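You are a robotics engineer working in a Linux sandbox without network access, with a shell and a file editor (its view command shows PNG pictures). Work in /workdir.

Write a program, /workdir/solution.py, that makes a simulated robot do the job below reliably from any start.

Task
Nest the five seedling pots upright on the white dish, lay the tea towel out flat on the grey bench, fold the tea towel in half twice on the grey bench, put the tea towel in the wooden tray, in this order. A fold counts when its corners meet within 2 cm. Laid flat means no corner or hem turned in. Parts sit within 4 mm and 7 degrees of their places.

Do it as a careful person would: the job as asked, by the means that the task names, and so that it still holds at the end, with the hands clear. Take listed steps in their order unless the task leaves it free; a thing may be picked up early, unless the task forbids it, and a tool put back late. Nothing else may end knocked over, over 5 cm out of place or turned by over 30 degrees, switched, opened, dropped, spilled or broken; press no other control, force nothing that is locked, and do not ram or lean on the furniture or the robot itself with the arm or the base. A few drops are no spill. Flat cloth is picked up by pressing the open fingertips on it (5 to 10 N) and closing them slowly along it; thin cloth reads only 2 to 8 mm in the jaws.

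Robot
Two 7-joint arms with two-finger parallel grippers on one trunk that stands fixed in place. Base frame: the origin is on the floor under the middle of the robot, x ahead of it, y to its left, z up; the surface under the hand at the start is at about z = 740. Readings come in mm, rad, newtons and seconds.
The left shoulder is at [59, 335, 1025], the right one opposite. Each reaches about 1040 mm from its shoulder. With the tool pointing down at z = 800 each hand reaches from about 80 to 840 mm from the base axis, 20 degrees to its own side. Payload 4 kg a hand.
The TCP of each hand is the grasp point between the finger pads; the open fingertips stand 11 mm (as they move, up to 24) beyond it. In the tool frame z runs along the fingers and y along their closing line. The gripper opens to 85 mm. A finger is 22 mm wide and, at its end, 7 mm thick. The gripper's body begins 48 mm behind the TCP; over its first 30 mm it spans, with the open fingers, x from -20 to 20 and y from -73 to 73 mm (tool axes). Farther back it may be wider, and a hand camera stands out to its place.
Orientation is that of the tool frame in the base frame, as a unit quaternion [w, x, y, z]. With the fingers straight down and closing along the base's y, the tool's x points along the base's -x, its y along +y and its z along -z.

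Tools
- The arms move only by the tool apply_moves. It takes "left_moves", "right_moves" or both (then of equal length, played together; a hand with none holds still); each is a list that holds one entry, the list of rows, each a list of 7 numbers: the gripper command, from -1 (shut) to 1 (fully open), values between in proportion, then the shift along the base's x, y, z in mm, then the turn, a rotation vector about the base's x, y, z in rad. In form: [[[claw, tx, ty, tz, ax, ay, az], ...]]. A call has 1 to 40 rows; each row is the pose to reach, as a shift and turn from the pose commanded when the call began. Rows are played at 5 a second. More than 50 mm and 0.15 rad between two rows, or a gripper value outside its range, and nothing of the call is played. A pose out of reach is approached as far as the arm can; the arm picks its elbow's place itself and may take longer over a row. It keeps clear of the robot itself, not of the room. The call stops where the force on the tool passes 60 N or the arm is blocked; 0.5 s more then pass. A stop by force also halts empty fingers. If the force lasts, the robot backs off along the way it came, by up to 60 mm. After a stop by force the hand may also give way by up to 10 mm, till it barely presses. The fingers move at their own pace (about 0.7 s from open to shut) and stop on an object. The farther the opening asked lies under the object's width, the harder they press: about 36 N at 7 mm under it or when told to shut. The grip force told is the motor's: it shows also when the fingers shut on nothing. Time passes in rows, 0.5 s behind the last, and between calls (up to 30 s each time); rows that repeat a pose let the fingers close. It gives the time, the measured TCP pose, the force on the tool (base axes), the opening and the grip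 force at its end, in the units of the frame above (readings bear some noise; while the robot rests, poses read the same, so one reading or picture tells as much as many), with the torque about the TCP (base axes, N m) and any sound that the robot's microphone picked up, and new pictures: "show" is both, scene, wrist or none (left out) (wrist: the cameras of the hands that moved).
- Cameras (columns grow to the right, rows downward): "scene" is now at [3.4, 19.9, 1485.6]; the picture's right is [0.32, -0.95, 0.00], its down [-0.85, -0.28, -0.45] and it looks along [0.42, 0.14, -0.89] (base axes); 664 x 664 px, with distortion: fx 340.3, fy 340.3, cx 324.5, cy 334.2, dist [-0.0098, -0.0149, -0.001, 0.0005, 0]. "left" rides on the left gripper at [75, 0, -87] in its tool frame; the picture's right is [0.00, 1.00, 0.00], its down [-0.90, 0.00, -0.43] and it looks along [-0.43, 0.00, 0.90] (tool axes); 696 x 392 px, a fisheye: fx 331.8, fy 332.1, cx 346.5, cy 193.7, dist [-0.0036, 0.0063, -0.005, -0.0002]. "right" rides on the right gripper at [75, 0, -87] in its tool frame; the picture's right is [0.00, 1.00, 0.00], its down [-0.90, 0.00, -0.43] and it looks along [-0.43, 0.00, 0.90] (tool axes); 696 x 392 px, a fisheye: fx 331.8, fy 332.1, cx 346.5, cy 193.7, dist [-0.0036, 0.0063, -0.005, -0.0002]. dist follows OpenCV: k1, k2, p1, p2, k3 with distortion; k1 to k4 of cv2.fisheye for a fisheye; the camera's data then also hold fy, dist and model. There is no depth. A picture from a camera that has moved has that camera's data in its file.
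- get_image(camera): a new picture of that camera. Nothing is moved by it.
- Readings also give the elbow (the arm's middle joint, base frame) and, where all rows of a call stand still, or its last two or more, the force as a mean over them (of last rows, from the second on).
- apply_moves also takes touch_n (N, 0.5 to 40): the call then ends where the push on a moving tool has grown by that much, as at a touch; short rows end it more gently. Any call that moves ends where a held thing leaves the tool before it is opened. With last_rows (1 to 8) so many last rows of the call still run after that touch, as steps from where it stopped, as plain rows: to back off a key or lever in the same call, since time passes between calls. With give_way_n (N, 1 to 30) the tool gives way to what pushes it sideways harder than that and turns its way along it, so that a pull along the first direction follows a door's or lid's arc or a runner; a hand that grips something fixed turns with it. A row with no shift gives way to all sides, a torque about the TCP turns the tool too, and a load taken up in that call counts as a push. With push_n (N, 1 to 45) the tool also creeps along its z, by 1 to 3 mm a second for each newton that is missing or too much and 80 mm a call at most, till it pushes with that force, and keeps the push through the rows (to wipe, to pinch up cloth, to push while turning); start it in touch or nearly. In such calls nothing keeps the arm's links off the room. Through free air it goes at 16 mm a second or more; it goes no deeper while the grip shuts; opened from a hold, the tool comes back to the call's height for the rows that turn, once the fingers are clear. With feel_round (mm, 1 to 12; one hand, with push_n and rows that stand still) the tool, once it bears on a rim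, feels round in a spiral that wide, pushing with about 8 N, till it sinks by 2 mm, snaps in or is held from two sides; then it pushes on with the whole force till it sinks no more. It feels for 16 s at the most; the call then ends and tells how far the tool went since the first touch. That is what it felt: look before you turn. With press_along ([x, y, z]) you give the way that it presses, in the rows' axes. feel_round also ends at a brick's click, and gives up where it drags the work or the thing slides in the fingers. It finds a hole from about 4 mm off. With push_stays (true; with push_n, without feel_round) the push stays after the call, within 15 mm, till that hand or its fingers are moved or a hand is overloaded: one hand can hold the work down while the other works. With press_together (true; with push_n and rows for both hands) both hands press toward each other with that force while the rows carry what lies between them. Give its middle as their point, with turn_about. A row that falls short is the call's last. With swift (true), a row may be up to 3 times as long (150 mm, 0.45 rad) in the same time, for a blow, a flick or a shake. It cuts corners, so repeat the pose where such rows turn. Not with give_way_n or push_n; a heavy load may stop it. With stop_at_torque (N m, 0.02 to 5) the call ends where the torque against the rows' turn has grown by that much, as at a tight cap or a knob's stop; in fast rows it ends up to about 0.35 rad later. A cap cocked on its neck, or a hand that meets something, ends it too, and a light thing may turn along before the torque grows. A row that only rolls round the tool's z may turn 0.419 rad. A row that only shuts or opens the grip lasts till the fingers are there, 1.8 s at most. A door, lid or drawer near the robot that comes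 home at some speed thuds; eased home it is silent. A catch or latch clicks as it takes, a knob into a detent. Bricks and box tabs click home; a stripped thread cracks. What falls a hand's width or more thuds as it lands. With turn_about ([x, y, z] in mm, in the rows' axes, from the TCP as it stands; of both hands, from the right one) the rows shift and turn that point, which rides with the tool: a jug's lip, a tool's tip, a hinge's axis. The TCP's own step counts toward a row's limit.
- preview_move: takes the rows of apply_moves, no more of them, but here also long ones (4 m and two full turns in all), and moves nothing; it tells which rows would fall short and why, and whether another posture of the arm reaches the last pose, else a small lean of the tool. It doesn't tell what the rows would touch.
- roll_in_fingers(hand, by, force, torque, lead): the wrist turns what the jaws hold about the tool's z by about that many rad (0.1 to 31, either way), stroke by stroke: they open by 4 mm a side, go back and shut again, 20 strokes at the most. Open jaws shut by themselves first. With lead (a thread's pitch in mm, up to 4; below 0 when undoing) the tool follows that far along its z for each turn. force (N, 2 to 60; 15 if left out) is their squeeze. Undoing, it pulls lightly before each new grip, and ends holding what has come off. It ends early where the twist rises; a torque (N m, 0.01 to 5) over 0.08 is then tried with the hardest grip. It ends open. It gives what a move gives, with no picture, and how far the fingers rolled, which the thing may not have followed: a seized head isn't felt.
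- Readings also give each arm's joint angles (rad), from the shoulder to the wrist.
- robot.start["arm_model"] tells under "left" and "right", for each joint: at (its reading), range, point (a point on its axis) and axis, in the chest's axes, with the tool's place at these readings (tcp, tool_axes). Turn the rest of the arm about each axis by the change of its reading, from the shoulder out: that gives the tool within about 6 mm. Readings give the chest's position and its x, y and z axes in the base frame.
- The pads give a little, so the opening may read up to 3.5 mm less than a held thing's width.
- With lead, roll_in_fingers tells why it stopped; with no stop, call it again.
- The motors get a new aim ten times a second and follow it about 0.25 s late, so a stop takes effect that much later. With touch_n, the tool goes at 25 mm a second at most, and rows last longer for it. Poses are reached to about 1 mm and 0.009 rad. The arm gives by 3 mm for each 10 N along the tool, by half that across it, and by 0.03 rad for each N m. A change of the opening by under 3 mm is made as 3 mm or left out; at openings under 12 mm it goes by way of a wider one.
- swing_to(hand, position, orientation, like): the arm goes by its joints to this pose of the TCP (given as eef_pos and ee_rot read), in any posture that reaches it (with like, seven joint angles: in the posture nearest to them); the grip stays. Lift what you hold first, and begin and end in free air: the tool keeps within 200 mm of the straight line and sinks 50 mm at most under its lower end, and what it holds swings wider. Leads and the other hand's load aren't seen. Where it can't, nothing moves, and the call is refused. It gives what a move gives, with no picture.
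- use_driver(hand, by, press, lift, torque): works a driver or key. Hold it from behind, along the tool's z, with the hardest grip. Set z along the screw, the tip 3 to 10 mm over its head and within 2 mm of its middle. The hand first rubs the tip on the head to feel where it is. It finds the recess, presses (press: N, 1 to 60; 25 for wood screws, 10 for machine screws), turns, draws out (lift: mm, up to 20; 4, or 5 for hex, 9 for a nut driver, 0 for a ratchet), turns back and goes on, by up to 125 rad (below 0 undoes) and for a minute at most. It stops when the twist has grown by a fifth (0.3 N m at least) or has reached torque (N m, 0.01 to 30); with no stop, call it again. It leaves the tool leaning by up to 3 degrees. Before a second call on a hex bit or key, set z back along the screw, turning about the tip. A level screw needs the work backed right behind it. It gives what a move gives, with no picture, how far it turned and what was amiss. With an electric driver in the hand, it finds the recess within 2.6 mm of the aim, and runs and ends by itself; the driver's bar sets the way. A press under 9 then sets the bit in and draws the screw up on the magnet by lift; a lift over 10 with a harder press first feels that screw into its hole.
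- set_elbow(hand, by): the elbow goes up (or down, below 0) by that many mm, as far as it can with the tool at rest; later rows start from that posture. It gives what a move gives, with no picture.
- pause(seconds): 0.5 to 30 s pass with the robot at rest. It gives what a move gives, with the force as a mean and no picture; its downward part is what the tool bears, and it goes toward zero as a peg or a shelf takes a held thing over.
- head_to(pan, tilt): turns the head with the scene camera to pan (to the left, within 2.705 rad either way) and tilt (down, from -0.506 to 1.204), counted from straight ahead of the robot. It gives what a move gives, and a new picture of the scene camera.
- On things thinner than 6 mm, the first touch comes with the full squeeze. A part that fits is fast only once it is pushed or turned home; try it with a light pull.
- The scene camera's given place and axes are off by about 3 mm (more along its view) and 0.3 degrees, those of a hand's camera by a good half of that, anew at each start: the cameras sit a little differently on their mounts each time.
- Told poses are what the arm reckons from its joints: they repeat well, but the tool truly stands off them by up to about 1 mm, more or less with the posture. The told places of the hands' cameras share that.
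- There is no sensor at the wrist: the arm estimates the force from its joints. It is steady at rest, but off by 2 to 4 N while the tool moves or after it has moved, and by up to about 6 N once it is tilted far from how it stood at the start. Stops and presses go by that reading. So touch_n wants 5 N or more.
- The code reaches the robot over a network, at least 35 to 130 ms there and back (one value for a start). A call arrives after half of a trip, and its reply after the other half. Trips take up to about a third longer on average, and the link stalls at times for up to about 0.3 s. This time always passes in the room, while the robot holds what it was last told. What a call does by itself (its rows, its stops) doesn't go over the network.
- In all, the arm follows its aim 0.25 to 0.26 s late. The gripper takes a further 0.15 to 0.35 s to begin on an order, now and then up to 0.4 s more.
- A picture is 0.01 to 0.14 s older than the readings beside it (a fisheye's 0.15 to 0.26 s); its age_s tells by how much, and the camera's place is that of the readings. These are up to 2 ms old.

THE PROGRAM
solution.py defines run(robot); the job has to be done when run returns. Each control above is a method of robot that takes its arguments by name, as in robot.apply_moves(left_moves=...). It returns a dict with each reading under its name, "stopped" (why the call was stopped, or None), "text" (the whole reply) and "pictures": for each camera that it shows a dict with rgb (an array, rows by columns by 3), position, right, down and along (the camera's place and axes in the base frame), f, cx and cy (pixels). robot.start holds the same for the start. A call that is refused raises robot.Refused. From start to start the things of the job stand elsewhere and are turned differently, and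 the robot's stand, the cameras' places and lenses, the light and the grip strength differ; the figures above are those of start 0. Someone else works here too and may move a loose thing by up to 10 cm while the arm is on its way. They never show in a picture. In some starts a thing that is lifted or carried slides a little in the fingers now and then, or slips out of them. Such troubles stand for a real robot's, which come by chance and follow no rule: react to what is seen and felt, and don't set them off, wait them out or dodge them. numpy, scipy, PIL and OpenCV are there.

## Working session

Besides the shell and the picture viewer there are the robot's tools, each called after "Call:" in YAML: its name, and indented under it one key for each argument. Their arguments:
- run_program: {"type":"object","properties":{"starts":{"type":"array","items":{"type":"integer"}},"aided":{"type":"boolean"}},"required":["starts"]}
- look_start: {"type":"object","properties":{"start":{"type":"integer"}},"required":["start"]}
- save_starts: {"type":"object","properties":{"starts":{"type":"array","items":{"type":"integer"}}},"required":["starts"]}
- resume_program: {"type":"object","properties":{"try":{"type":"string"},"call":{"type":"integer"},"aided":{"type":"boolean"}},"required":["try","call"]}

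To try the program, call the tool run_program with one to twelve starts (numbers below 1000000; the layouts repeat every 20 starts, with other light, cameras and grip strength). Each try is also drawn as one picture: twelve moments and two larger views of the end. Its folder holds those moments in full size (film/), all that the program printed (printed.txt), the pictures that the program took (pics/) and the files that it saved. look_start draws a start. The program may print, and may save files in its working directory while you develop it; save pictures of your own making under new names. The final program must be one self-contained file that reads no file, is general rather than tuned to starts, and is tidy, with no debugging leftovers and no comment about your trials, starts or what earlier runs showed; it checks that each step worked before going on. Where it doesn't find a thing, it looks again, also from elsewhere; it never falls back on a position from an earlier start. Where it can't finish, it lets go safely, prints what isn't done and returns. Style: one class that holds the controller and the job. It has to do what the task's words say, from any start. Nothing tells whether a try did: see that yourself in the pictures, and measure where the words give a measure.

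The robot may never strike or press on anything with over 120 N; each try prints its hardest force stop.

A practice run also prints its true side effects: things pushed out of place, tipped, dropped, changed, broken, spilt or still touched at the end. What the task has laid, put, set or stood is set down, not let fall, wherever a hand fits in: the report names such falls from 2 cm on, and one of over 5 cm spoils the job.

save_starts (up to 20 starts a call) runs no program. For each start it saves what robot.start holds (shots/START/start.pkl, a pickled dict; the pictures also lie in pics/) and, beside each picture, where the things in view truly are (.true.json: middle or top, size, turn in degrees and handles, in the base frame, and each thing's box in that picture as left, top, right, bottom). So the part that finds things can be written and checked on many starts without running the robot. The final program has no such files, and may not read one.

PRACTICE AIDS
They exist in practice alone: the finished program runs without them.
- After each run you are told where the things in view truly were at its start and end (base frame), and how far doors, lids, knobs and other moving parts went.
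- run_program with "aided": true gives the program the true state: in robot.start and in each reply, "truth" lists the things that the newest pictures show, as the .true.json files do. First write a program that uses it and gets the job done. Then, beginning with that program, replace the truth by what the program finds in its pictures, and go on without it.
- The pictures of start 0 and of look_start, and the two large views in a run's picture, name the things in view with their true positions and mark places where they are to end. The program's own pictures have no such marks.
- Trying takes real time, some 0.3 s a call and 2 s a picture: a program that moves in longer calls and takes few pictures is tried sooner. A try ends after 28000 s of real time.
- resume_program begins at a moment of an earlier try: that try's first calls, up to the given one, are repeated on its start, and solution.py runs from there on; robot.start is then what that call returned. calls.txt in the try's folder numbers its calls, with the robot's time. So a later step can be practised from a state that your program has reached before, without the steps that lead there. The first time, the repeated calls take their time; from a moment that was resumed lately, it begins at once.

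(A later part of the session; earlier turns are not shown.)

```bash
cd /workdir; wc -l dev/main.py; sed -n 1,400p dev/main.py
```

```text
1127 dev/main.py
"""Nest the seedling pots on the dish, lay the tea towel flat, fold it twice and put it in the tray.

Places and directions in a plane are complex numbers, x + iy in the base frame. A hand's pose is the
place and height of its shut fingertips, the bearing of its camera, its lean and its opening.
"""
import re
from collections import namedtuple
from contextlib import suppress

import cv2
import numpy as np
from scipy import ndimage, optimize
from scipy.spatial.transform import Rotation

HANDS = ("left", "right")
OTHER = {"left": "right", "right": "left"}
SIDE = {"left": 1, "right": -1}
INWARD = {"left": -np.pi / 2, "right": np.pi / 2}
SHOULDER = {"left": 59 + 335j, "right": 59 - 335j}
SHOULDER_Z = 1025.0
TIP = 24.0
WRIST = 334.0
REST = [-0.55, 0.4, 0.0, 1.5, 0.0, 1.3, 1.7]
BENCH = 740.0
FOOT = 540 + 0j

POT_RADIUS, POT_HEIGHT, POT_PITCH, POTS = 29.0, 56.0, 18.0, 5
POT_PARTS = (((8.5, 29.0), (-8.5, 29.0)), ((-8.5, 24.5), (-47.5, 17.0)))
LYING_TILT, LYING_COLLAR = 1.26, 30.0
DISH_RADIUS, DISH_HEIGHT, DISH_FLOOR = 37.0, 12.0, 4.0
LENGTH, WIDTH = 492.0, 340.0
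FOLDED_LENGTH, FOLDED_WIDTH = 244.0, 166.0
PERIOD, BAND = 49.2, 13.0
PEAK = 2.18
TAIL = 20.0
SWAY = (0.17, 0.34, 0.17, 0, -0.24, 0, 0.12, 0, -0.05, 0)
HEM = {False: BAND / 2, True: PERIOD - BAND / 2}

Corner = namedtuple("Corner", "at axis white out")


class Trouble(Exception):
    """A step did not work."""


def pose(at=np.nan, z=np.nan, yaw=np.nan, lean=np.nan, gap=np.nan):
    """A way point; what is left out stays as it is."""
    return np.array([at, z, yaw, lean, gap], complex)


def heading(angle):
    return np.exp(1j * angle)


def unit(vector):
    return vector / max(abs(vector), 1e-9)


def tilt(lean):
    return Rotation.from_rotvec([lean.imag, -lean.real, 0])


def tool_frame(way):
    """The TCP and the rotation of a pose."""
    turn = tilt(way[3]) * Rotation.from_euler("xz", [np.pi, way[2].real])
    return np.array([way[0].real, way[0].imag, way[1].real]) - turn.apply([0, 0, TIP]), turn


def level(z):
    """The map from places to points of a level plane."""
    return lambda at: np.stack([at.real, at.imag, np.full(np.shape(at), float(z))], -1)


def upright(foot, along):
    """The map from (length + i height) to points of an upright plane."""
    return lambda at: np.stack([foot.real + along.real * at.real, foot.imag + along.imag * at.real, at.imag], -1)


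def grid(u0, u1, v0, v1, step):
    return np.arange(u0, u1 + 0.01, step)[:, None] + 1j * np.arange(v0, v1 + 0.01, step)


def project(pic, points):
    rel = points - pic["position"]
    x, y, z = rel @ pic["right"], rel @ pic["down"], rel @ pic["along"]
    k = pic["dist"]
    if pic["model"] == "fisheye":
        r = np.hypot(x, y) + 1e-9
        t = np.arctan2(r, z)
        scale = t * np.polyval([k[3], k[2], k[1], k[0], 1], t * t) / r
        u, v = x * scale, y * scale
    else:
        a, b = x / np.maximum(z, 1e-3), y / np.maximum(z, 1e-3)
        r2 = np.minimum(a * a + b * b, 2.5)
        scale = np.polyval([k[4], k[1], k[0], 1], r2)
        u = a * scale + 2 * k[2] * a * b + k[3] * (r2 + 2 * a * a)
        v = b * scale + k[2] * (r2 + 2 * b * b) + 2 * k[3] * a * b
    return np.clip(pic["f"] * u + pic["cx"], -9, 9999), np.clip(pic["fy"] * v + pic["cy"], -9, 9999)


def sample(pic, layer, points):
    """A layer of the picture at a 2-D array of points; NaN where they are out of view."""
    u, v = project(pic, points)
    return cv2.remap(pic[layer], u.astype(np.float32), v.astype(np.float32), cv2.INTER_LINEAR, borderValue=np.nan)


def with_layers(pic):
    """Adds colour layers that are measured against the bench, so light and colour cast drop out."""
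    pic = dict(pic, colour=cv2.GaussianBlur(np.asarray(pic["rgb"], np.float32), (0, 0), 0.6) + 4)
    seen = sample(pic, "colour", level(BENCH)(grid(220, 900, -400, 750, 12))).reshape(-1, 3)
    seen = seen[np.all(seen > 0, axis=1)]
    if len(seen) < 50:
        seen = pic["colour"].reshape(-1, 3)
    white = np.median(seen[seen.min(1) >= np.median(seen.min(1))], 0)
    red, green, blue = np.moveaxis(pic["colour"] / white, 2, 0).astype(np.float32)
    dark = np.maximum(red, blue) < 0.22
    pic["light"] = np.log((red + green + blue) / 3)
    pic["red"] = np.log(red / green)
    pic["yellow"] = np.log(green / blue)
    pic["blue"] = np.where(dark, np.nan, np.clip((1 - red / blue) / 0.55, 0, 1)).astype(np.float32)
    return pic


def descend(cost, start, step):
    simplex = start + np.vstack([np.zeros(len(start)), step * np.eye(len(start))])
    return optimize.minimize(cost, start, method="Nelder-Mead", options=dict(initial_simplex=simplex, xatol=0.2))


def camera_place(pic):
    return complex(*pic["position"][:2])


def fit_rim(pic, layer, guess, z, radius, spread):
    """Fits a circle to where a layer falls off, on the side away from the camera.

    Gives its centre, the height at which it has the known radius, and the share of it that fits.
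    """
    centre, size = guess, radius
    for reach in (8, 4):
        rays = unit(centre - camera_place(pic)) * heading(np.linspace(-spread, spread, 60))
        steps = size + np.arange(-reach, reach, 0.25)
        values = sample(pic, layer, level(z)(centre + rays[:, None] * steps))
        if layer == "red":
            values = np.minimum(values, 0.55)
        fall = -ndimage.gaussian_filter1d(np.nan_to_num(values, nan=9), 3, axis=1, order=1)
        edge = centre + rays * steps[fall.argmax(1)]
        fit = optimize.least_squares(lambda p: abs(edge - p[0] - 1j * p[1]) - p[2],
                                     [centre.real, centre.imag, size], loss="cauchy", f_scale=0.5)
        centre, size = complex(*fit.x[:2]), fit.x[2]
    scale = radius / size
    good = (abs(fit.fun) < 1.0) & (fall.max(1) > 0.003)
    return (camera_place(pic) + (centre - camera_place(pic)) * scale,
            pic["position"][2] + (z - pic["position"][2]) * scale, good.mean())


def ring(inner, outer, step):
    half = step * np.ceil(outer / step)
    r = abs(grid(-half, half, -half, half, step))
    mask = ((r >= inner) & (r <= outer)).astype(np.float32)
    return mask / mask.sum()


def find_pots(pic, z):
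    """Places of the pot rims that show at a height."""
    cells = grid(170, 900, -450, 900, 2.0)
    clay = (sample(pic, "red", level(z)(cells)) > 0.45).astype(np.float32)
    inside = cv2.filter2D(clay, -1, ring(0, POT_RADIUS - 2, 2.0))
    score = inside - 0.6 * cv2.filter2D(clay, -1, ring(POT_RADIUS + 1, POT_RADIUS + 7, 2.0))
    pots = []
    while score.max() > 0.55:
        pots.append(cells.flat[score.argmax()])
        score[abs(cells - pots[-1]) < 1.8 * POT_RADIUS] = 0
    return pots


def fit_lying_pot(pic, guess):
    """The middle of a lying pot's collar, the bearing of its mouth, and the share of its outline that fits."""
    clay, circle = pic["red"] > 0.25, heading(np.arange(20) * np.pi / 10)
    parts = [np.vstack([level(z)(radius * circle) for z, radius in part]) for part in POT_PARTS]

    def misfit(p):
        drawn = np.zeros(clay.shape, np.uint8)
        for part in parts:
            points = tilt(-LYING_TILT * heading(p[2] / 30)).apply(part) + [p[0], p[1], BENCH + LYING_COLLAR]
            cv2.fillConvexPoly(drawn, cv2.convexHull(np.c_[project(pic, points)].round().astype(np.int32)), 1)
        return -clay[drawn > 0].sum() / max(drawn.sum(), 1)

    starts = [np.array([at.real, at.imag, 30 * angle]) for angle in np.arange(8) * np.pi / 4
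              for at in [guess + 12 * heading(angle)]]
    fit = min((descend(misfit, start, 8) for start in starts), key=lambda fit: fit.fun)
    return complex(*fit.x[:2]), fit.x[2] / 30, -fit.fun


def find_edge(pic, around):
    """How far ahead the bench begins."""
    cells = around.imag * 1j + grid(130, 260, -150, 150, 1.0)
    light = np.nan_to_num(sample(pic, "light", level(BENCH)(cells)))
    return np.median(cells.real[ndimage.gaussian_filter1d(light, 2, axis=0, order=1).argmax(0), 0])


def find_tray(pic):
    """The tray's middle, its long axis, its length and its width, or None."""
    cells = grid(190, 900, -550, 750, 2.0)
    red, yellow = (sample(pic, layer, level(BENCH + 28)(cells)) for layer in ("red", "yellow"))
    wood = ndimage.binary_opening((red > 0.17) & (red < 0.5) & (yellow > 0.3) & (yellow < 1.0), np.ones((4, 4)))
    labels, _ = ndimage.label(wood)
    for k in np.argsort(-np.bincount(labels.ravel())[1:])[:3]:
        spots = cells[labels == k + 1]
        centre, size, angle = cv2.minAreaRect(np.c_[spots.real, spots.imag].astype(np.float32))
        if 200 < min(size) < 275 and 280 < max(size) < 350:
            axis = heading(np.radians(angle)) * (1 if size[0] > size[1] else 1j)
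            return complex(*centre), axis * np.sign(axis.real), max(size), min(size)
    return None


def find_dish(pic, around, reach):
    """The best match for a colourless disc that is lighter than its surround all the way round."""
    cells = around + grid(-reach - 45, reach + 45, -reach - 45, reach + 45, 1.5)
    points = level(BENCH + DISH_HEIGHT)(cells)
    light = sample(pic, "light", points)
    plain = (abs(sample(pic, "red", points)) < 0.15) & (light > -0.8)
    light = cv2.GaussianBlur(np.where(plain, light, np.nan), (0, 0), 0.8)
    steps = []
    for ray in heading(np.arange(24) * np.pi / 12):
        inner, outer = (ray * r / 1.5 for r in (DISH_RADIUS - 3, DISH_RADIUS + 3))
        steps.append(np.roll(light, (-round(inner.real), -round(inner.imag)), (0, 1))
                     - np.roll(light, (-round(outer.real), -round(outer.imag)), (0, 1)))
    score = np.clip(np.nan_to_num(steps), -0.1, 0.06).mean(0) / 0.06
    score[cv2.filter2D(plain.astype(np.float32), -1, ring(0, DISH_RADIUS - 4, 1.5)) < 0.9] = 0
    score[abs(cells - around) > reach] = 0
    return cells.flat[score.argmax()], score.max()


def stripe_depth(at, count, width):
    """How far inside the stripes a place is; the first stripe runs from 0 to i * width."""
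    nearest = np.clip(np.round(at.real / PERIOD), 0, count - 1) * PERIOD
    return np.minimum(BAND / 2 - abs(at.real - nearest), abs(width) / 2 - abs(at.imag - width / 2))


def find_stripes(pic, plane, count, width, window, guess, reach, angles):
    """Fits the part of the stripe pattern inside a window.

    Gives the end of the first stripe, the direction across the stripes, and how well they fit (0 to 1).
    """
    step = 3.0
    cells = grid(*window, step)
    middle = cells.mean()
    pattern = np.clip(stripe_depth(cells, count, width) / 2, -1, 1).astype(np.float32)
    reach = step * round(reach / step)
    wide = grid(window[0] - reach, window[1] + reach, window[2] - reach, window[3] + reach, step)
    best = (-np.inf,)
    for angle in angles:
        blue = np.nan_to_num(sample(pic, "blue", plane(guess + heading(angle) * (wide - middle))))
        _, score, _, (j, i) = cv2.minMaxLoc(cv2.matchTemplate(blue, pattern, cv2.TM_CCORR))
        if score > best[0]:
            best = score, guess + heading(angle) * (wide[i, j] - cells[0, 0]), angle
    cells = grid(*window, 1.5)
    depth = stripe_depth(cells, count, width)
    pattern = np.clip(depth / 2, -1, 1)
    arm = abs(cells[0, 0] - middle)

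    def seen(p):
        return np.nan_to_num(sample(pic, "blue", plane(complex(p[0], p[1]) + heading(p[2] / arm) * (cells - middle))))

    fit = descend(lambda p: -(seen(p) * pattern).mean(), np.array([best[1].real, best[1].imag, best[2] * arm]), 3)
    blue = seen(fit.x) > 0.5
    quality = blue[depth > 2.5].mean() - blue[depth < -3].sum() / (depth > 0).sum()
    axis = heading(fit.x[2] / arm)
    return complex(*fit.x[:2]) - axis * middle, axis, quality


def sharp_rise(profile):
    """The highest rise near the middle of a profile, over and above the slope beside it."""
    smooth = ndimage.uniform_filter1d(profile, 4)
    rise = smooth[6:] - smooth[:-6]
    return (rise[6:-6] - np.maximum(np.minimum(rise[:-12], rise[12:]), 0)).max()


def white_corner(pic, tip, axis, side):
    """Whether both edges of a white corner show at a place, and whether they run on right to its tip.

    They are compared with the long edge between the first two stripes.
    """
    cells = grid(-14, 80, -14, 66, 1.0)
    points = level(BENCH + 2)(tip + axis * (cells.real + 1j * side * cells.imag))
    light, red, yellow = (sample(pic, layer, points) for layer in ("light", "red", "yellow"))
    if not (light[16:43] > np.median(light[39:43]) - 0.45).all() or yellow[16:43].max() > 0.4:
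        return False, False
    cloth = light + 2 * red + yellow
    least = np.fmax(0.01, np.array([0.3, 0.2]) * sharp_rise(cloth[69:94, :29].mean(0)))
    edges = sharp_rise(cloth[18:43, :29].mean(0)), sharp_rise(cloth[:29, 22:].mean(1))
    ends = sharp_rise(cloth[16:29, :29].mean(0)), sharp_rise(cloth[:29, 16:29].mean(1))
    return all(edges > least), sum(ends) > min(sum(edges) / 2, 0.04)


def find_corner(pic, guess, side, bearings, reach, span=60, least=0.6):
    """A corner of the towel: its place, its long edge's direction, whether its hem is white and its tip lies out."""
    window = (-51, span, *sorted((-30 * side, 70 * side)))
    end, axis, quality = find_stripes(pic, level(BENCH + 2), 2, side * WIDTH, window, guess, reach, bearings)
    if quality < least:
        raise Trouble("a corner of the towel does not show")
    white, out = map(bool, white_corner(pic, end - axis * HEM[True], axis, side))
    if not white:
        tip = level(BENCH + 2)(end + axis * grid(-3, 3, *sorted((2 * side, 11 * side)), 1.0))
        out = bool(sample(pic, "blue", tip).mean() > 0.18)
    return Corner(end - axis * HEM[white], axis, white, out)


def side_by_side(left, right, distance):
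    """Whether two places lie across the bench from each other, about as far apart as they do on the flat towel."""
    return -70 < abs(left - right) - distance < 25 and abs(np.angle((left - right) / 1j)) < 0.5


def lies_flat(far, near):
    """Whether all four tips lie out, as far apart as the towel is wide and long, with one white hem and one blue."""
    return (all(corner.out for hem in (far, near) for corner in hem.values())
            and all(abs(abs(hem["left"].at - hem["right"].at) - WIDTH) < 14 for hem in (far, near))
            and all(abs(abs(far[hand].at - near[hand].at) - LENGTH) < 12 for hand in HANDS)
            and far["left"].white == far["right"].white != near["left"].white == near["right"].white)


def stripe_reach(pic, z, start, along, out):
    """How far the stripes of any layer reach beyond a line, at the near and at the far end of the folded towel."""
    cells = grid(-10, FOLDED_LENGTH + 10, -45, 45, 1.0)
    blue = sample(pic, "blue", level(z)(start + along * cells.real + out * cells.imag)) > 0.5
    reach = np.where(ndimage.binary_opening(blue, np.ones((5, 1))), cells.imag + 0.5, -45).max(1)
    return np.array([reach[:80].max(), reach[-115:].max()])


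def hanging_outline(before, after, plane, cells):
    """For each column of an upright plane, how far down the cloth has come between two pictures."""
    points = plane(cells)
    old, new = (np.sqrt(np.exp(sample(pic, "light", points))) * 2 for pic in (before, after))
    plain = [(sample(pic, "red", points) < 0.2) & (sample(pic, "yellow", points) < 0.35) for pic in (before, after)]
    blue = sample(after, "blue", points) > 0.5
    change = new - old * np.nanmedian(new / old)
    sharp, busy = (np.nan_to_num(ndimage.gaussian_gradient_magnitude(layer, 1.2)) for layer in (change, old))
    sharp = (sharp > max(0.008, 3.5 * np.median(sharp)) + 0.2 * busy) & ndimage.binary_erosion(plain[1], iterations=4)
    cloth = ndimage.binary_opening(sharp | plain[1] & (abs(change) > 0.2) | blue, np.ones((2, 2)))
    labels, _ = ndimage.label(ndimage.binary_dilation(cloth, iterations=2))
    joined = np.bincount(labels.ravel(), (blue | cloth & (cells.imag > cells.imag.max() - 45)).ravel()) > 30
    return np.where(joined[labels] & cloth, cells.imag + 3, np.inf).min(1)


def lowest_tip(outlines, heights, eye, plane, cells):
    """The lowest tip of a cloth that was seen at three heights, or None; a nearer tip seems to sink faster."""
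    across, last = cells.real[:, 0], outlines[-1]
    tips = []
    for k in np.flatnonzero((last == ndimage.minimum_filter1d(last, 31)) & (last < last.min() + 40)):
        column = across[(abs(across - across[k]) < 15) & (last < last[k] + 3)].mean()
        seen = np.array([outline[abs(across - column) < 9].min() for outline in outlines])
        if np.isfinite(seen).all() and abs(seen[0] + seen[2] - 2 * seen[1]) < 7:
            depth = (heights[0] - heights[2]) / max(seen[0] - seen[2], 1)
            if 0.45 < depth < 1.6:
                tips.append(eye + depth * (plane(np.array(column + 1j * seen[2])) - eye))
    return min(tips, key=lambda tip: tip[2], default=None)


class Job:
    def __init__(self, robot):
        self.robot = robot
        self.now = robot.start
        self.yaw = {hand: np.pi for hand in HANDS}
        self.gap = {hand: 85.0 for hand in HANDS}
        self.nested = 0
        self.skew = 0

    # Moving and looking

    def state(self, hand):
        w, x, y, z = self.now[hand + "_ee_rot"]
        turn = Rotation.from_quat([x, y, z, w])
        axis = turn.apply([0, 0, 1])
        tip = np.array(self.now[hand + "_eef_pos"]) + TIP * axis
        lean = unit(complex(*axis[:2])) * np.arccos(np.clip(-axis[2], -1, 1))
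        side = complex(*(tilt(lean).inv() * turn).apply([1, 0, 0])[:2])
        self.yaw[hand] += np.angle(side / heading(self.yaw[hand]))
        return pose(complex(*tip[:2]), tip[2], self.yaw[hand], lean, self.gap[hand])

    def place(self, hand):
        return self.state(hand)[0]

    def height(self, hand):
        return self.state(hand)[1].real

    def opening(self, hand):
        return self.now[hand + "_finger_gap"]

    def move(self, ways, step=44.0, hold=0, **options):
        """Takes the hands together through their way points; False where the robot stopped early."""
        goals, legs = {hand: self.state(hand) for hand in ways}, []
        for k in range(max(map(len, ways.values()))):
            points = {hand: way[min(k, len(way) - 1)] for hand, way in ways.items()}
            goals = {hand: np.where(np.isnan(points[hand]), goals[hand], points[hand]) for hand in ways}
            legs.append(goals)
        while legs:
            rows = [{hand: self.state(hand) for hand in ways}]
            while legs and len(rows) <= 34:
                here, there = rows[-1], legs[0]
                change = [abs(there[hand] - here[hand]) for hand in ways]
```

```bash
cd /workdir; sed -n 400,800p dev/main.py
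```

```text
                change = [abs(there[hand] - here[hand]) for hand in ways]
                count = int(np.ceil(max(max(np.hypot(c[0], c[1]) / step, (c[2] + c[3]) / 0.14, 1) for c in change)))
                fits = min(count, 35 - len(rows))
                rows += [{hand: here[hand] + (there[hand] - here[hand]) * (k + 1) / count for hand in ways}
                         for k in range(fits)]
                if fits == count:
                    legs.pop(0)
            if not self.play(rows + ([] if legs else rows[-1:] * hold), options):
                return False
            if legs and self.miss(rows[-1]) > 40:
                raise Trouble("a pose is out of reach")
        if not options and self.miss(goals) > 25:
            raise Trouble("a pose is out of reach")
        return True

    def play(self, rows, options):
        moves = {}
        for hand in rows[0]:
            start, facing = tool_frame(rows[0][hand])
            lines = []
            for row in rows[1:]:
                tcp, turn = tool_frame(row[hand])
                claw = np.clip(row[hand][4].real / 42.5 - 1, -1, 1)
                lines.append([float(x) for x in (claw, *(tcp - start), *(turn * facing.inv()).as_rotvec())])
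            moves[hand + "_moves"] = [lines]
        try:
            self.now = self.robot.apply_moves(**moves, **options)
        except self.robot.Refused as refusal:
            raise Trouble(f"a move was refused: {refusal}") from refusal
        for hand, last in rows[-1].items():
            self.gap[hand] = last[4].real
            self.yaw[hand] = (self.yaw[hand] + last[2].real) / 2
        stopped = self.now["stopped"] or ""
        if "left the tool" in stopped:
            rest = rows[min(int(re.search(r"\d+", stopped + "1").group()), len(rows) - 1):]
            return self.move({hand: [row[hand] for row in rest] for hand in rows[0]}, **options)
        return not stopped

    def miss(self, goals):
        return max(np.hypot(*abs(self.state(hand) - goal)[:2]) for hand, goal in goals.items())

    def go(self, hand, *way, **options):
        return self.move({hand: way}, **options)

    def travel(self, ways, **options):
        """A move that nothing should stop."""
        if not self.move(ways, **options):
            raise Trouble(self.now["stopped"])

    def look(self, camera):
        return with_layers(self.robot.get_image(camera=camera)["pictures"][camera])

    def lean_for(self, hand, at, z, toward, lean=0):
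        """Adds to a lean the least in one direction with which a hand reaches a place."""
        for angle in sorted(np.arange(-10, 20) * 0.05, key=abs):
            total = lean + angle * toward
            wrist = at - WRIST * np.sin(abs(total)) * unit(total) - SHOULDER[hand]
            if 262 < np.hypot(abs(wrist), z + WRIST * np.cos(abs(total)) - SHOULDER_Z) < 700:
                return total
        raise Trouble("a place is out of reach")

    def over(self, hand, at, z, yaw, gap=np.nan, lean=0):
        """A pose that leans as far as the reach needs, if possible so that its closing line stays level."""
        with suppress(Trouble):
            return pose(at, z, yaw, self.lean_for(hand, at, z, heading(yaw), lean), gap)
        return self.reaching(hand, at, z, yaw, lean, gap)

    def reaching(self, hand, at, z, yaw, lean, gap=np.nan):
        """A pose that leans further, in line with the arm, where the reach needs it."""
        return pose(at, z, yaw, self.lean_for(hand, at, z, unit(at - SHOULDER[hand]), lean), gap)

    def rise(self, hand, z):
        return pose(z=max(z, self.height(hand)))

    def twisted(self, hand):
        joints = self.now[hand + "_joint angles"]
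        return joints[1] < -0.15 or abs(joints[2]) > 1.1 or joints[5] < 0

    def swing(self, hand, like):
        with suppress(self.robot.Refused):
            self.now = self.robot.swing_to(hand=hand, position=self.now[hand + "_eef_pos"],
                                           orientation=self.now[hand + "_ee_rot"], like=like)

    def unwind(self, hand, twist=0.0):
        """Turns a nearly upright upper arm back about its own axis; the hand stays where it is."""
        joints = self.now[hand + "_joint angles"]
        if abs(joints[2] - twist) > 0.4:
            self.swing(hand, [float(np.angle(heading(joints[0] - joints[2] + twist))), abs(joints[1]), twist, *joints[3:]])

    def park(self, *hands):
        try:
            self.travel({hand: [self.rise(hand, 930), pose(450 + 560j * SIDE[hand], 1000, -1.2 * SIDE[hand], 0, 85)]
                         for hand in hands})
        finally:
            for hand in filter(self.twisted, hands):
                self.swing(hand, REST)

    def locate_tray(self):
        for pan, nod in ((0.1, 1.0), (-0.25, 1.1), (0.4, 0.9)):
            self.now = self.robot.head_to(pan=pan, tilt=nod)
            self.tray = find_tray(self.look("scene"))
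            if self.tray:
                return
        for at in (450 - 250j, 450 + 0j):
            self.travel({"right": [self.over("right", at, 1080, INWARD["right"], 85)]}, hold=1)
            self.tray = find_tray(self.look("right"))
            self.park("right")
            if self.tray:
                return
        raise Trouble("the tray does not show")

    # The pots

    def stack_top(self, count):
        return BENCH + DISH_FLOOR + POT_HEIGHT + POT_PITCH * (count - 1)

    def rim(self, pic, layer, guess, z, radius, spread):
        """Fits a rim in a picture of the left hand, allowing for how its camera sits."""
        centre, z, share = fit_rim(pic, layer, guess, z, radius, spread)
        return centre - self.skew * heading(self.yaw["left"]), z, share

    def overview(self, around):
        self.travel({"left": [self.rise("left", 900), self.over("left", around - 20j, 1050, -np.pi / 2, 85)]}, hold=1)
        return self.look("left")

    def locate_dish(self):
        """Finds the dish from two opposite sides, which also shows how far off the camera sits."""
        self.now = self.robot.head_to(pan=0.25, tilt=1.0)
        pots = find_pots(self.look("scene"), BENCH + POT_HEIGHT)
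        around = np.mean(pots) if pots else 450 + 450j
        for shift in (80, 100 - 120j, 100 + 120j, -60):
            pic = self.overview(around + shift)
            self.dish, score = find_dish(pic, around, 300)
            if score > 0.7:
                break
        else:
            raise Trouble("the dish does not show")
        self.edge = find_edge(pic, camera_place(pic))
        self.skew, seen = 0, []
        for yaw in (-np.pi / 2, np.pi / 2):
            self.travel({"left": [pose(self.dish - 50 * heading(yaw), 850, yaw, 0)]}, hold=2)
            pic = self.look("left")
            self.dish, _ = find_dish(pic, self.dish, 110)
            seen.append(self.rim(pic, "light", self.dish, BENCH + DISH_HEIGHT, DISH_RADIUS, 2.6)[0])
        if abs(seen[1] - seen[0]) < 12:
            self.dish, self.skew = np.mean(seen), (seen[1] - seen[0]) / 2j

    def locate_stack(self, pic):
        """Follows the dish if it has been moved, and counts the pots on it by the height of the top rim."""
        if self.nested:
            top = self.stack_top(self.nested)
            fits = [self.rim(pic, "red", pot, top, POT_RADIUS, 2.2) for pot in find_pots(pic, top) if abs(pot - self.dish) < 110]
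            fits = [fit for fit in fits if fit[2] > 0.6 and fit[1] < self.height("left") - 10]
            if not fits:
                raise Trouble("the stack does not show")
            centre, z, _ = min(fits, key=lambda fit: abs(fit[0] - self.dish) + 3 * abs(fit[1] - top))
            self.nested = int(np.clip(round((z - self.stack_top(0)) / POT_PITCH), 1, POTS))
        else:
            centre, score = find_dish(pic, self.dish, 110)
            if score < 0.6:
                raise Trouble("the dish does not show")
            centre = self.rim(pic, "light", centre, BENCH + DISH_HEIGHT, DISH_RADIUS, 2.6)[0]
        if abs(centre - self.dish) > 6:
            self.dish = centre

    def loose_pots(self, pic):
        pots = [pot for pot in find_pots(pic, BENCH + POT_HEIGHT) if abs(pot - self.dish) > 55]
        return sorted(pots, key=lambda pot: abs(pot - self.dish))

    def nest_pots(self):
        self.locate_dish()
        pots = []
        for attempt in range(4 * POTS):
            try:
                if self.nested == POTS:
                    self.travel({"left": [pose(self.dish - 55 * heading(self.yaw["left"]), self.stack_top(POTS) + 50)]}, hold=1)
                    self.locate_stack(self.look("left"))
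                    if self.nested == POTS:
                        return
                if not pots:
                    pots = self.loose_pots(self.overview(self.dish - 70 + 50j + (attempt > 0) * 110 * heading(attempt)))
                if pots:
                    self.set_pot(self.take_pot(pots.pop(0), pots))
            except Trouble as trouble:
                print("Trying a pot again:", trouble)
                pots = []
        raise Trouble("not all pots could be nested")

    def take_pot(self, pot, others):
        others = np.array([*others, self.dish])

        def room(yaw):
            fingers = pot + heading(yaw) * np.array([11 + 48j, -11 + 48j, 11 - 48j, -11 - 48j])
            return min(abs(fingers[:, None] - others).min(), POT_RADIUS + 22) - abs(yaw)

        yaw = max(np.linspace(-np.pi / 2, np.pi / 2, 13), key=room)
        rim = BENCH + POT_HEIGHT
        clear = max(rim, self.stack_top(self.nested)) + 25
        self.travel({"left": [self.rise("left", clear), self.over("left", pot, clear, yaw, 74), pose(z=rim + 35)]}, hold=1)
        pic = self.look("left")
        near = [seen for seen in find_pots(pic, rim) if abs(seen - pot) < 25]
        if not near:
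            raise Trouble("the pot has moved")
        pot, z, share = self.rim(pic, "red", near[0], rim, POT_RADIUS, 1.8)
        if share < 0.6 or abs(z - rim) > 12:
            self.stand_up(pic, near[0], others)
            raise Trouble("the pot was not upright")
        self.travel({"left": [self.over("left", pot, rim + 8, yaw)]})
        self.go("left", pose(pot, rim - 17), step=5, touch_n=8)
        if self.height("left") < rim - 12:
            self.go("left", pose(gap=52))
        if not self.has_pot():
            self.go("left", pose(gap=74))
            raise Trouble("the pot was missed")
        return yaw

    def stand_up(self, pic, pot, others):
        """Takes a lying pot by its collar with the hand leaning, and tips it upright onto a free spot."""
        collar, mouth, share = fit_lying_pot(pic, pot)
        if share < 0.94:
            return
        clear = self.stack_top(POTS) + 40
        mouth = (mouth + 2.3) % (2 * np.pi) - 2.3

        def grip(at, z, yaw, lean, beyond):
            return pose(at + beyond * np.sin(lean) * heading(yaw), z - beyond * np.cos(lean), yaw, lean * heading(yaw))

        z, lean = BENCH + LYING_COLLAR, -0.4
        self.travel({"left": [pose(z=clear), pose(collar, clear, mouth, 0, 78), grip(collar, z, mouth, lean, -45)]})
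        self.go("left", grip(collar, z, mouth, lean, 12), step=5, touch_n=10)
        self.go("left", pose(gap=52))
        if not self.has_pot():
            self.go("left", pose(gap=78))
            return
        spots = (self.dish + grid(-230, -30, 40, 170, 10.0)).ravel()
        spots = spots[abs(spots + 300j - SHOULDER["left"]) < 680]
        spot = spots[abs(spots[:, None] - others).min(1).argmax()]
        z, yaw = BENCH + POT_HEIGHT - 8.5, -np.pi / 2
        self.travel({"left": [pose(z=clear), grip(spot, clear + 12, yaw, lean, 12),
                              grip(spot, clear, yaw, lean + LYING_TILT, 12), grip(spot, z + 15, yaw, lean + LYING_TILT, 12)]})
        self.go("left", pose(z=self.height("left") - 18), step=3, touch_n=5)
        self.go("left", pose(gap=76))
        self.travel({"left": [grip(spot, z, yaw, lean + LYING_TILT, -50), pose(z=clear)]}, step=25)

    def has_pot(self):
        return 54.5 < self.opening("left") < 62

    def set_pot(self, yaw):
        carry = max(self.stack_top(self.nested), BENCH + POT_HEIGHT) + POT_HEIGHT - 3
        self.travel({"left": [pose(z=carry), pose(self.dish - 55 * heading(yaw), carry, yaw, 0)]}, hold=1)
        self.locate_stack(self.look("left"))
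        if not self.has_pot():
            raise Trouble("the pot slipped out")
        seat = self.stack_top(self.nested + 1) - 17
        self.travel({"left": [pose(self.dish, carry, yaw, 0)]})
        self.go("left", pose(self.dish, seat - 4, yaw, 0), step=5, touch_n=5)
        self.go("left", pose(gap=72))
        self.travel({"left": [pose(z=seat + 45)]})
        self.nested += 1

    # Holding cloth

    def press(self, spots, gap, push=9.0, layers=1):
        """Presses the fingertips on the cloth; spots holds a place, a yaw and a lean for each hand."""
        touch = np.interp(gap, [0, 30, 45, 60, 85], [1.5, 1, -0.5, -3.7, -12]) + BENCH + 2.5 * layers
        self.travel({hand: [self.over(hand, at, touch + z, yaw, gap, lean) for z in (45, 5)]
                     for hand, (at, yaw, lean) in spots.items()})
        self.bear_down(spots, push)

    def bear_down(self, hands, push):
        for _ in range(4):
            self.move({hand: [pose()] for hand in hands}, hold=2, push_n=push)
            if all(self.now[hand + "_contact_force"][2] > push - 3 for hand in hands):
                return

    def pinch(self, spots, gap, push=9.0, layers=1):
        self.press(spots, gap, push, layers)
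        self.move({hand: [pose(gap=0)] for hand in spots}, push_n=push)

    def holds(self, hand):
        return self.opening(hand) > 1.1

    def carry(self, ways, **options):
        self.travel(ways, **options)
        if not all(map(self.holds, ways)):
            raise Trouble("the towel slipped out")

    def pair(self, middle, half, z, lean=0, slope=0, shy=0):
        """Poses of both hands side by side, their cameras toward each other; the left one may shy from the pots."""
        step, rise = 1j * half * np.cos(slope), half * np.sin(slope)
        return [self.reaching("left", middle + step, z + rise, INWARD["left"], lean + 1j * shy),
                self.reaching("right", middle - step, z - rise, INWARD["right"], lean)]

    def carry_pairs(self, pairs, **options):
        self.carry(dict(zip(HANDS, zip(*pairs))), **options)

    # Laying the towel flat

    def grab_heap(self, hand):
        """Pinches the towel and lifts it; by one layer if possible, so that it falls open."""
        cells = grid(self.edge, 760, -450, 700, 3.0)
        spots = cells[sample(self.look("scene"), "blue", level(BENCH + 20)(cells)) > 0.5]
        if not len(spots):
            raise Trouble("the towel does not show")
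        for shift, gap in ((0, 34), (25 + 25j, 30), (-25 - 25j, 34), (0, 60)):
            at = spots[abs(spots - spots.mean() - shift).argmin()]
            *above, low = (self.over(hand, at, z, INWARD[hand] / 2, gap)
                           for z in (min(self.height(hand), 930), 830, BENCH - 8))
            self.travel({hand: above})
            self.go(hand, low, step=5, touch_n=5)
            self.move({hand: [pose(gap=0)]}, push_n=7)
            if gap == 60 or self.holds(hand) and self.opening(hand) < 3.1:
                return self.lift(hand)
            self.go(hand, pose(z=self.height(hand) + 12), pose(gap=gap), pose(z=830), hold=1)

    def lift(self, hand):
        self.carry({hand: [pose(z=950), pose(z=1150, lean=0.7 * unit(self.place(hand) - SHOULDER[hand]))]}, step=35)

    def aloft(self, holder, z, bearing=1.2):
        yaw = -bearing * SIDE[holder]
        return pose(FOOT, z, yaw, 1.5 * heading(yaw))

    def hoist(self, holder, z, bearing=1.2):
        self.carry({holder: [self.aloft(holder, z, bearing)]}, step=35)
        self.unwind(holder)

    def find_tip(self, holder, facing):
        """Lowers the hanging towel in steps before the other hand's camera, till its lowest tip is located."""
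        taker = OTHER[holder]
        self.travel({taker: [pose(FOOT - 170 * facing, 935, np.angle(facing), 1.58 * facing, 85)]}, hold=8)
        pic = self.look(taker)
        plane, cells = upright(FOOT, 1j * facing), grid(-180, 180, 850, 1050, 1.5)
        outlines, heights = [], []
        for z in range(1570, 1000, -40):
            self.carry({holder: [pose(FOOT, z)]}, step=20, hold=2)
            before, pic = pic, self.look(taker)
            outlines.append(hanging_outline(before, pic, plane, cells))
            heights.append(self.height(holder))
            tip = lowest_tip(outlines[-3:], heights[-3:], pic["position"], plane, cells) if len(heights) > 2 else None
            if tip is not None and 890 < tip[2] < 1030:
                return complex(*tip[:2]), tip[2]
            if outlines[-1].min() < 865:
                break
        return None

    def take_lowest(self, holder):
        """Hangs the towel from one hand and takes its lowest corner with the other; gives the length between."""
        taker = OTHER[holder]
        for above, below in ((1.2, 1.3), (0.4, 1.5), (0.8, 1.2), (0.1, 1.4)):
            if above != 1.2:
                self.carry({holder: [pose(z=1580)]}, step=35)
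            self.hoist(holder, 1610, above)
            facing = heading(-below * SIDE[taker])
            tip = self.find_tip(holder, facing)
            if tip is None:
                continue
            at, z = tip[0], tip[1] + 21
            self.travel({taker: [pose(at - 90 * facing, z), pose(at + 22 * facing, z)]}, step=30)
            self.go(taker, pose(gap=0))
            if self.holds(taker):
                self.go(holder, pose(z=min(self.height(holder) + 110, 1615)), step=5, touch_n=5)
                top = self.height(holder)
                dip = [self.over(holder, FOOT, top - 15, -turn * SIDE[holder]) for turn in (above, 1.2) if above != 1.2 and top < 1450]
                self.carry({holder: [*dip, self.aloft(holder, top - 15)], taker: [pose()]})
                return np.hypot(abs(self.place(taker) - FOOT), top - self.height(taker))
            self.go(taker, pose(gap=85))
            self.travel({taker: [pose(at - 120 * facing)]})
        raise Trouble("the towel's lowest corner could not be taken")

    def hand_over(self, holder, length):
        """Brings the lower hand over the upper one, which lets go where the towel falls clear of the bench."""
        taker, side = OTHER[holder], 1j * SIDE[holder]
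        low, high = self.height(taker), 1420
        self.carry({holder: [pose(FOOT + 100 * side, low + 0.8 * length), pose(z=high - 0.45 * length)],
                    taker: [pose(FOOT - 60 * side, low + 0.1 * length), pose(z=high)]}, step=35)
        self.go(holder, pose(gap=85))
        self.travel({holder: [pose(FOOT + 200 * side)]})
        if self.twisted(holder):
            self.park(holder)

    def take_diagonal(self):
        """Passes the towel from hand to hand till they hold opposite corners; gives the length between."""
        holder = "left"
        self.grab_heap(holder)
        for turn in range(5):
            length = self.take_lowest(holder)
            if turn and length > 558 - 12 * turn:
                return length
            if turn > 1 and length < 420:
                break
            self.hand_over(holder, length)
            holder = OTHER[holder]
        raise Trouble("the towel does not hang open")

    def lay_diagonal(self, length, free):
        """Lays the towel down from two opposite corners, so that the other two stick out; one hand lets go.

        Gives the place where the corner that shares a hem with the left one is expected.
        """
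        half = length / 2 - 12
        y = 1j * (min(self.dish.imag + 5, {"left": 470, "right": 360}[free]) - half)
```

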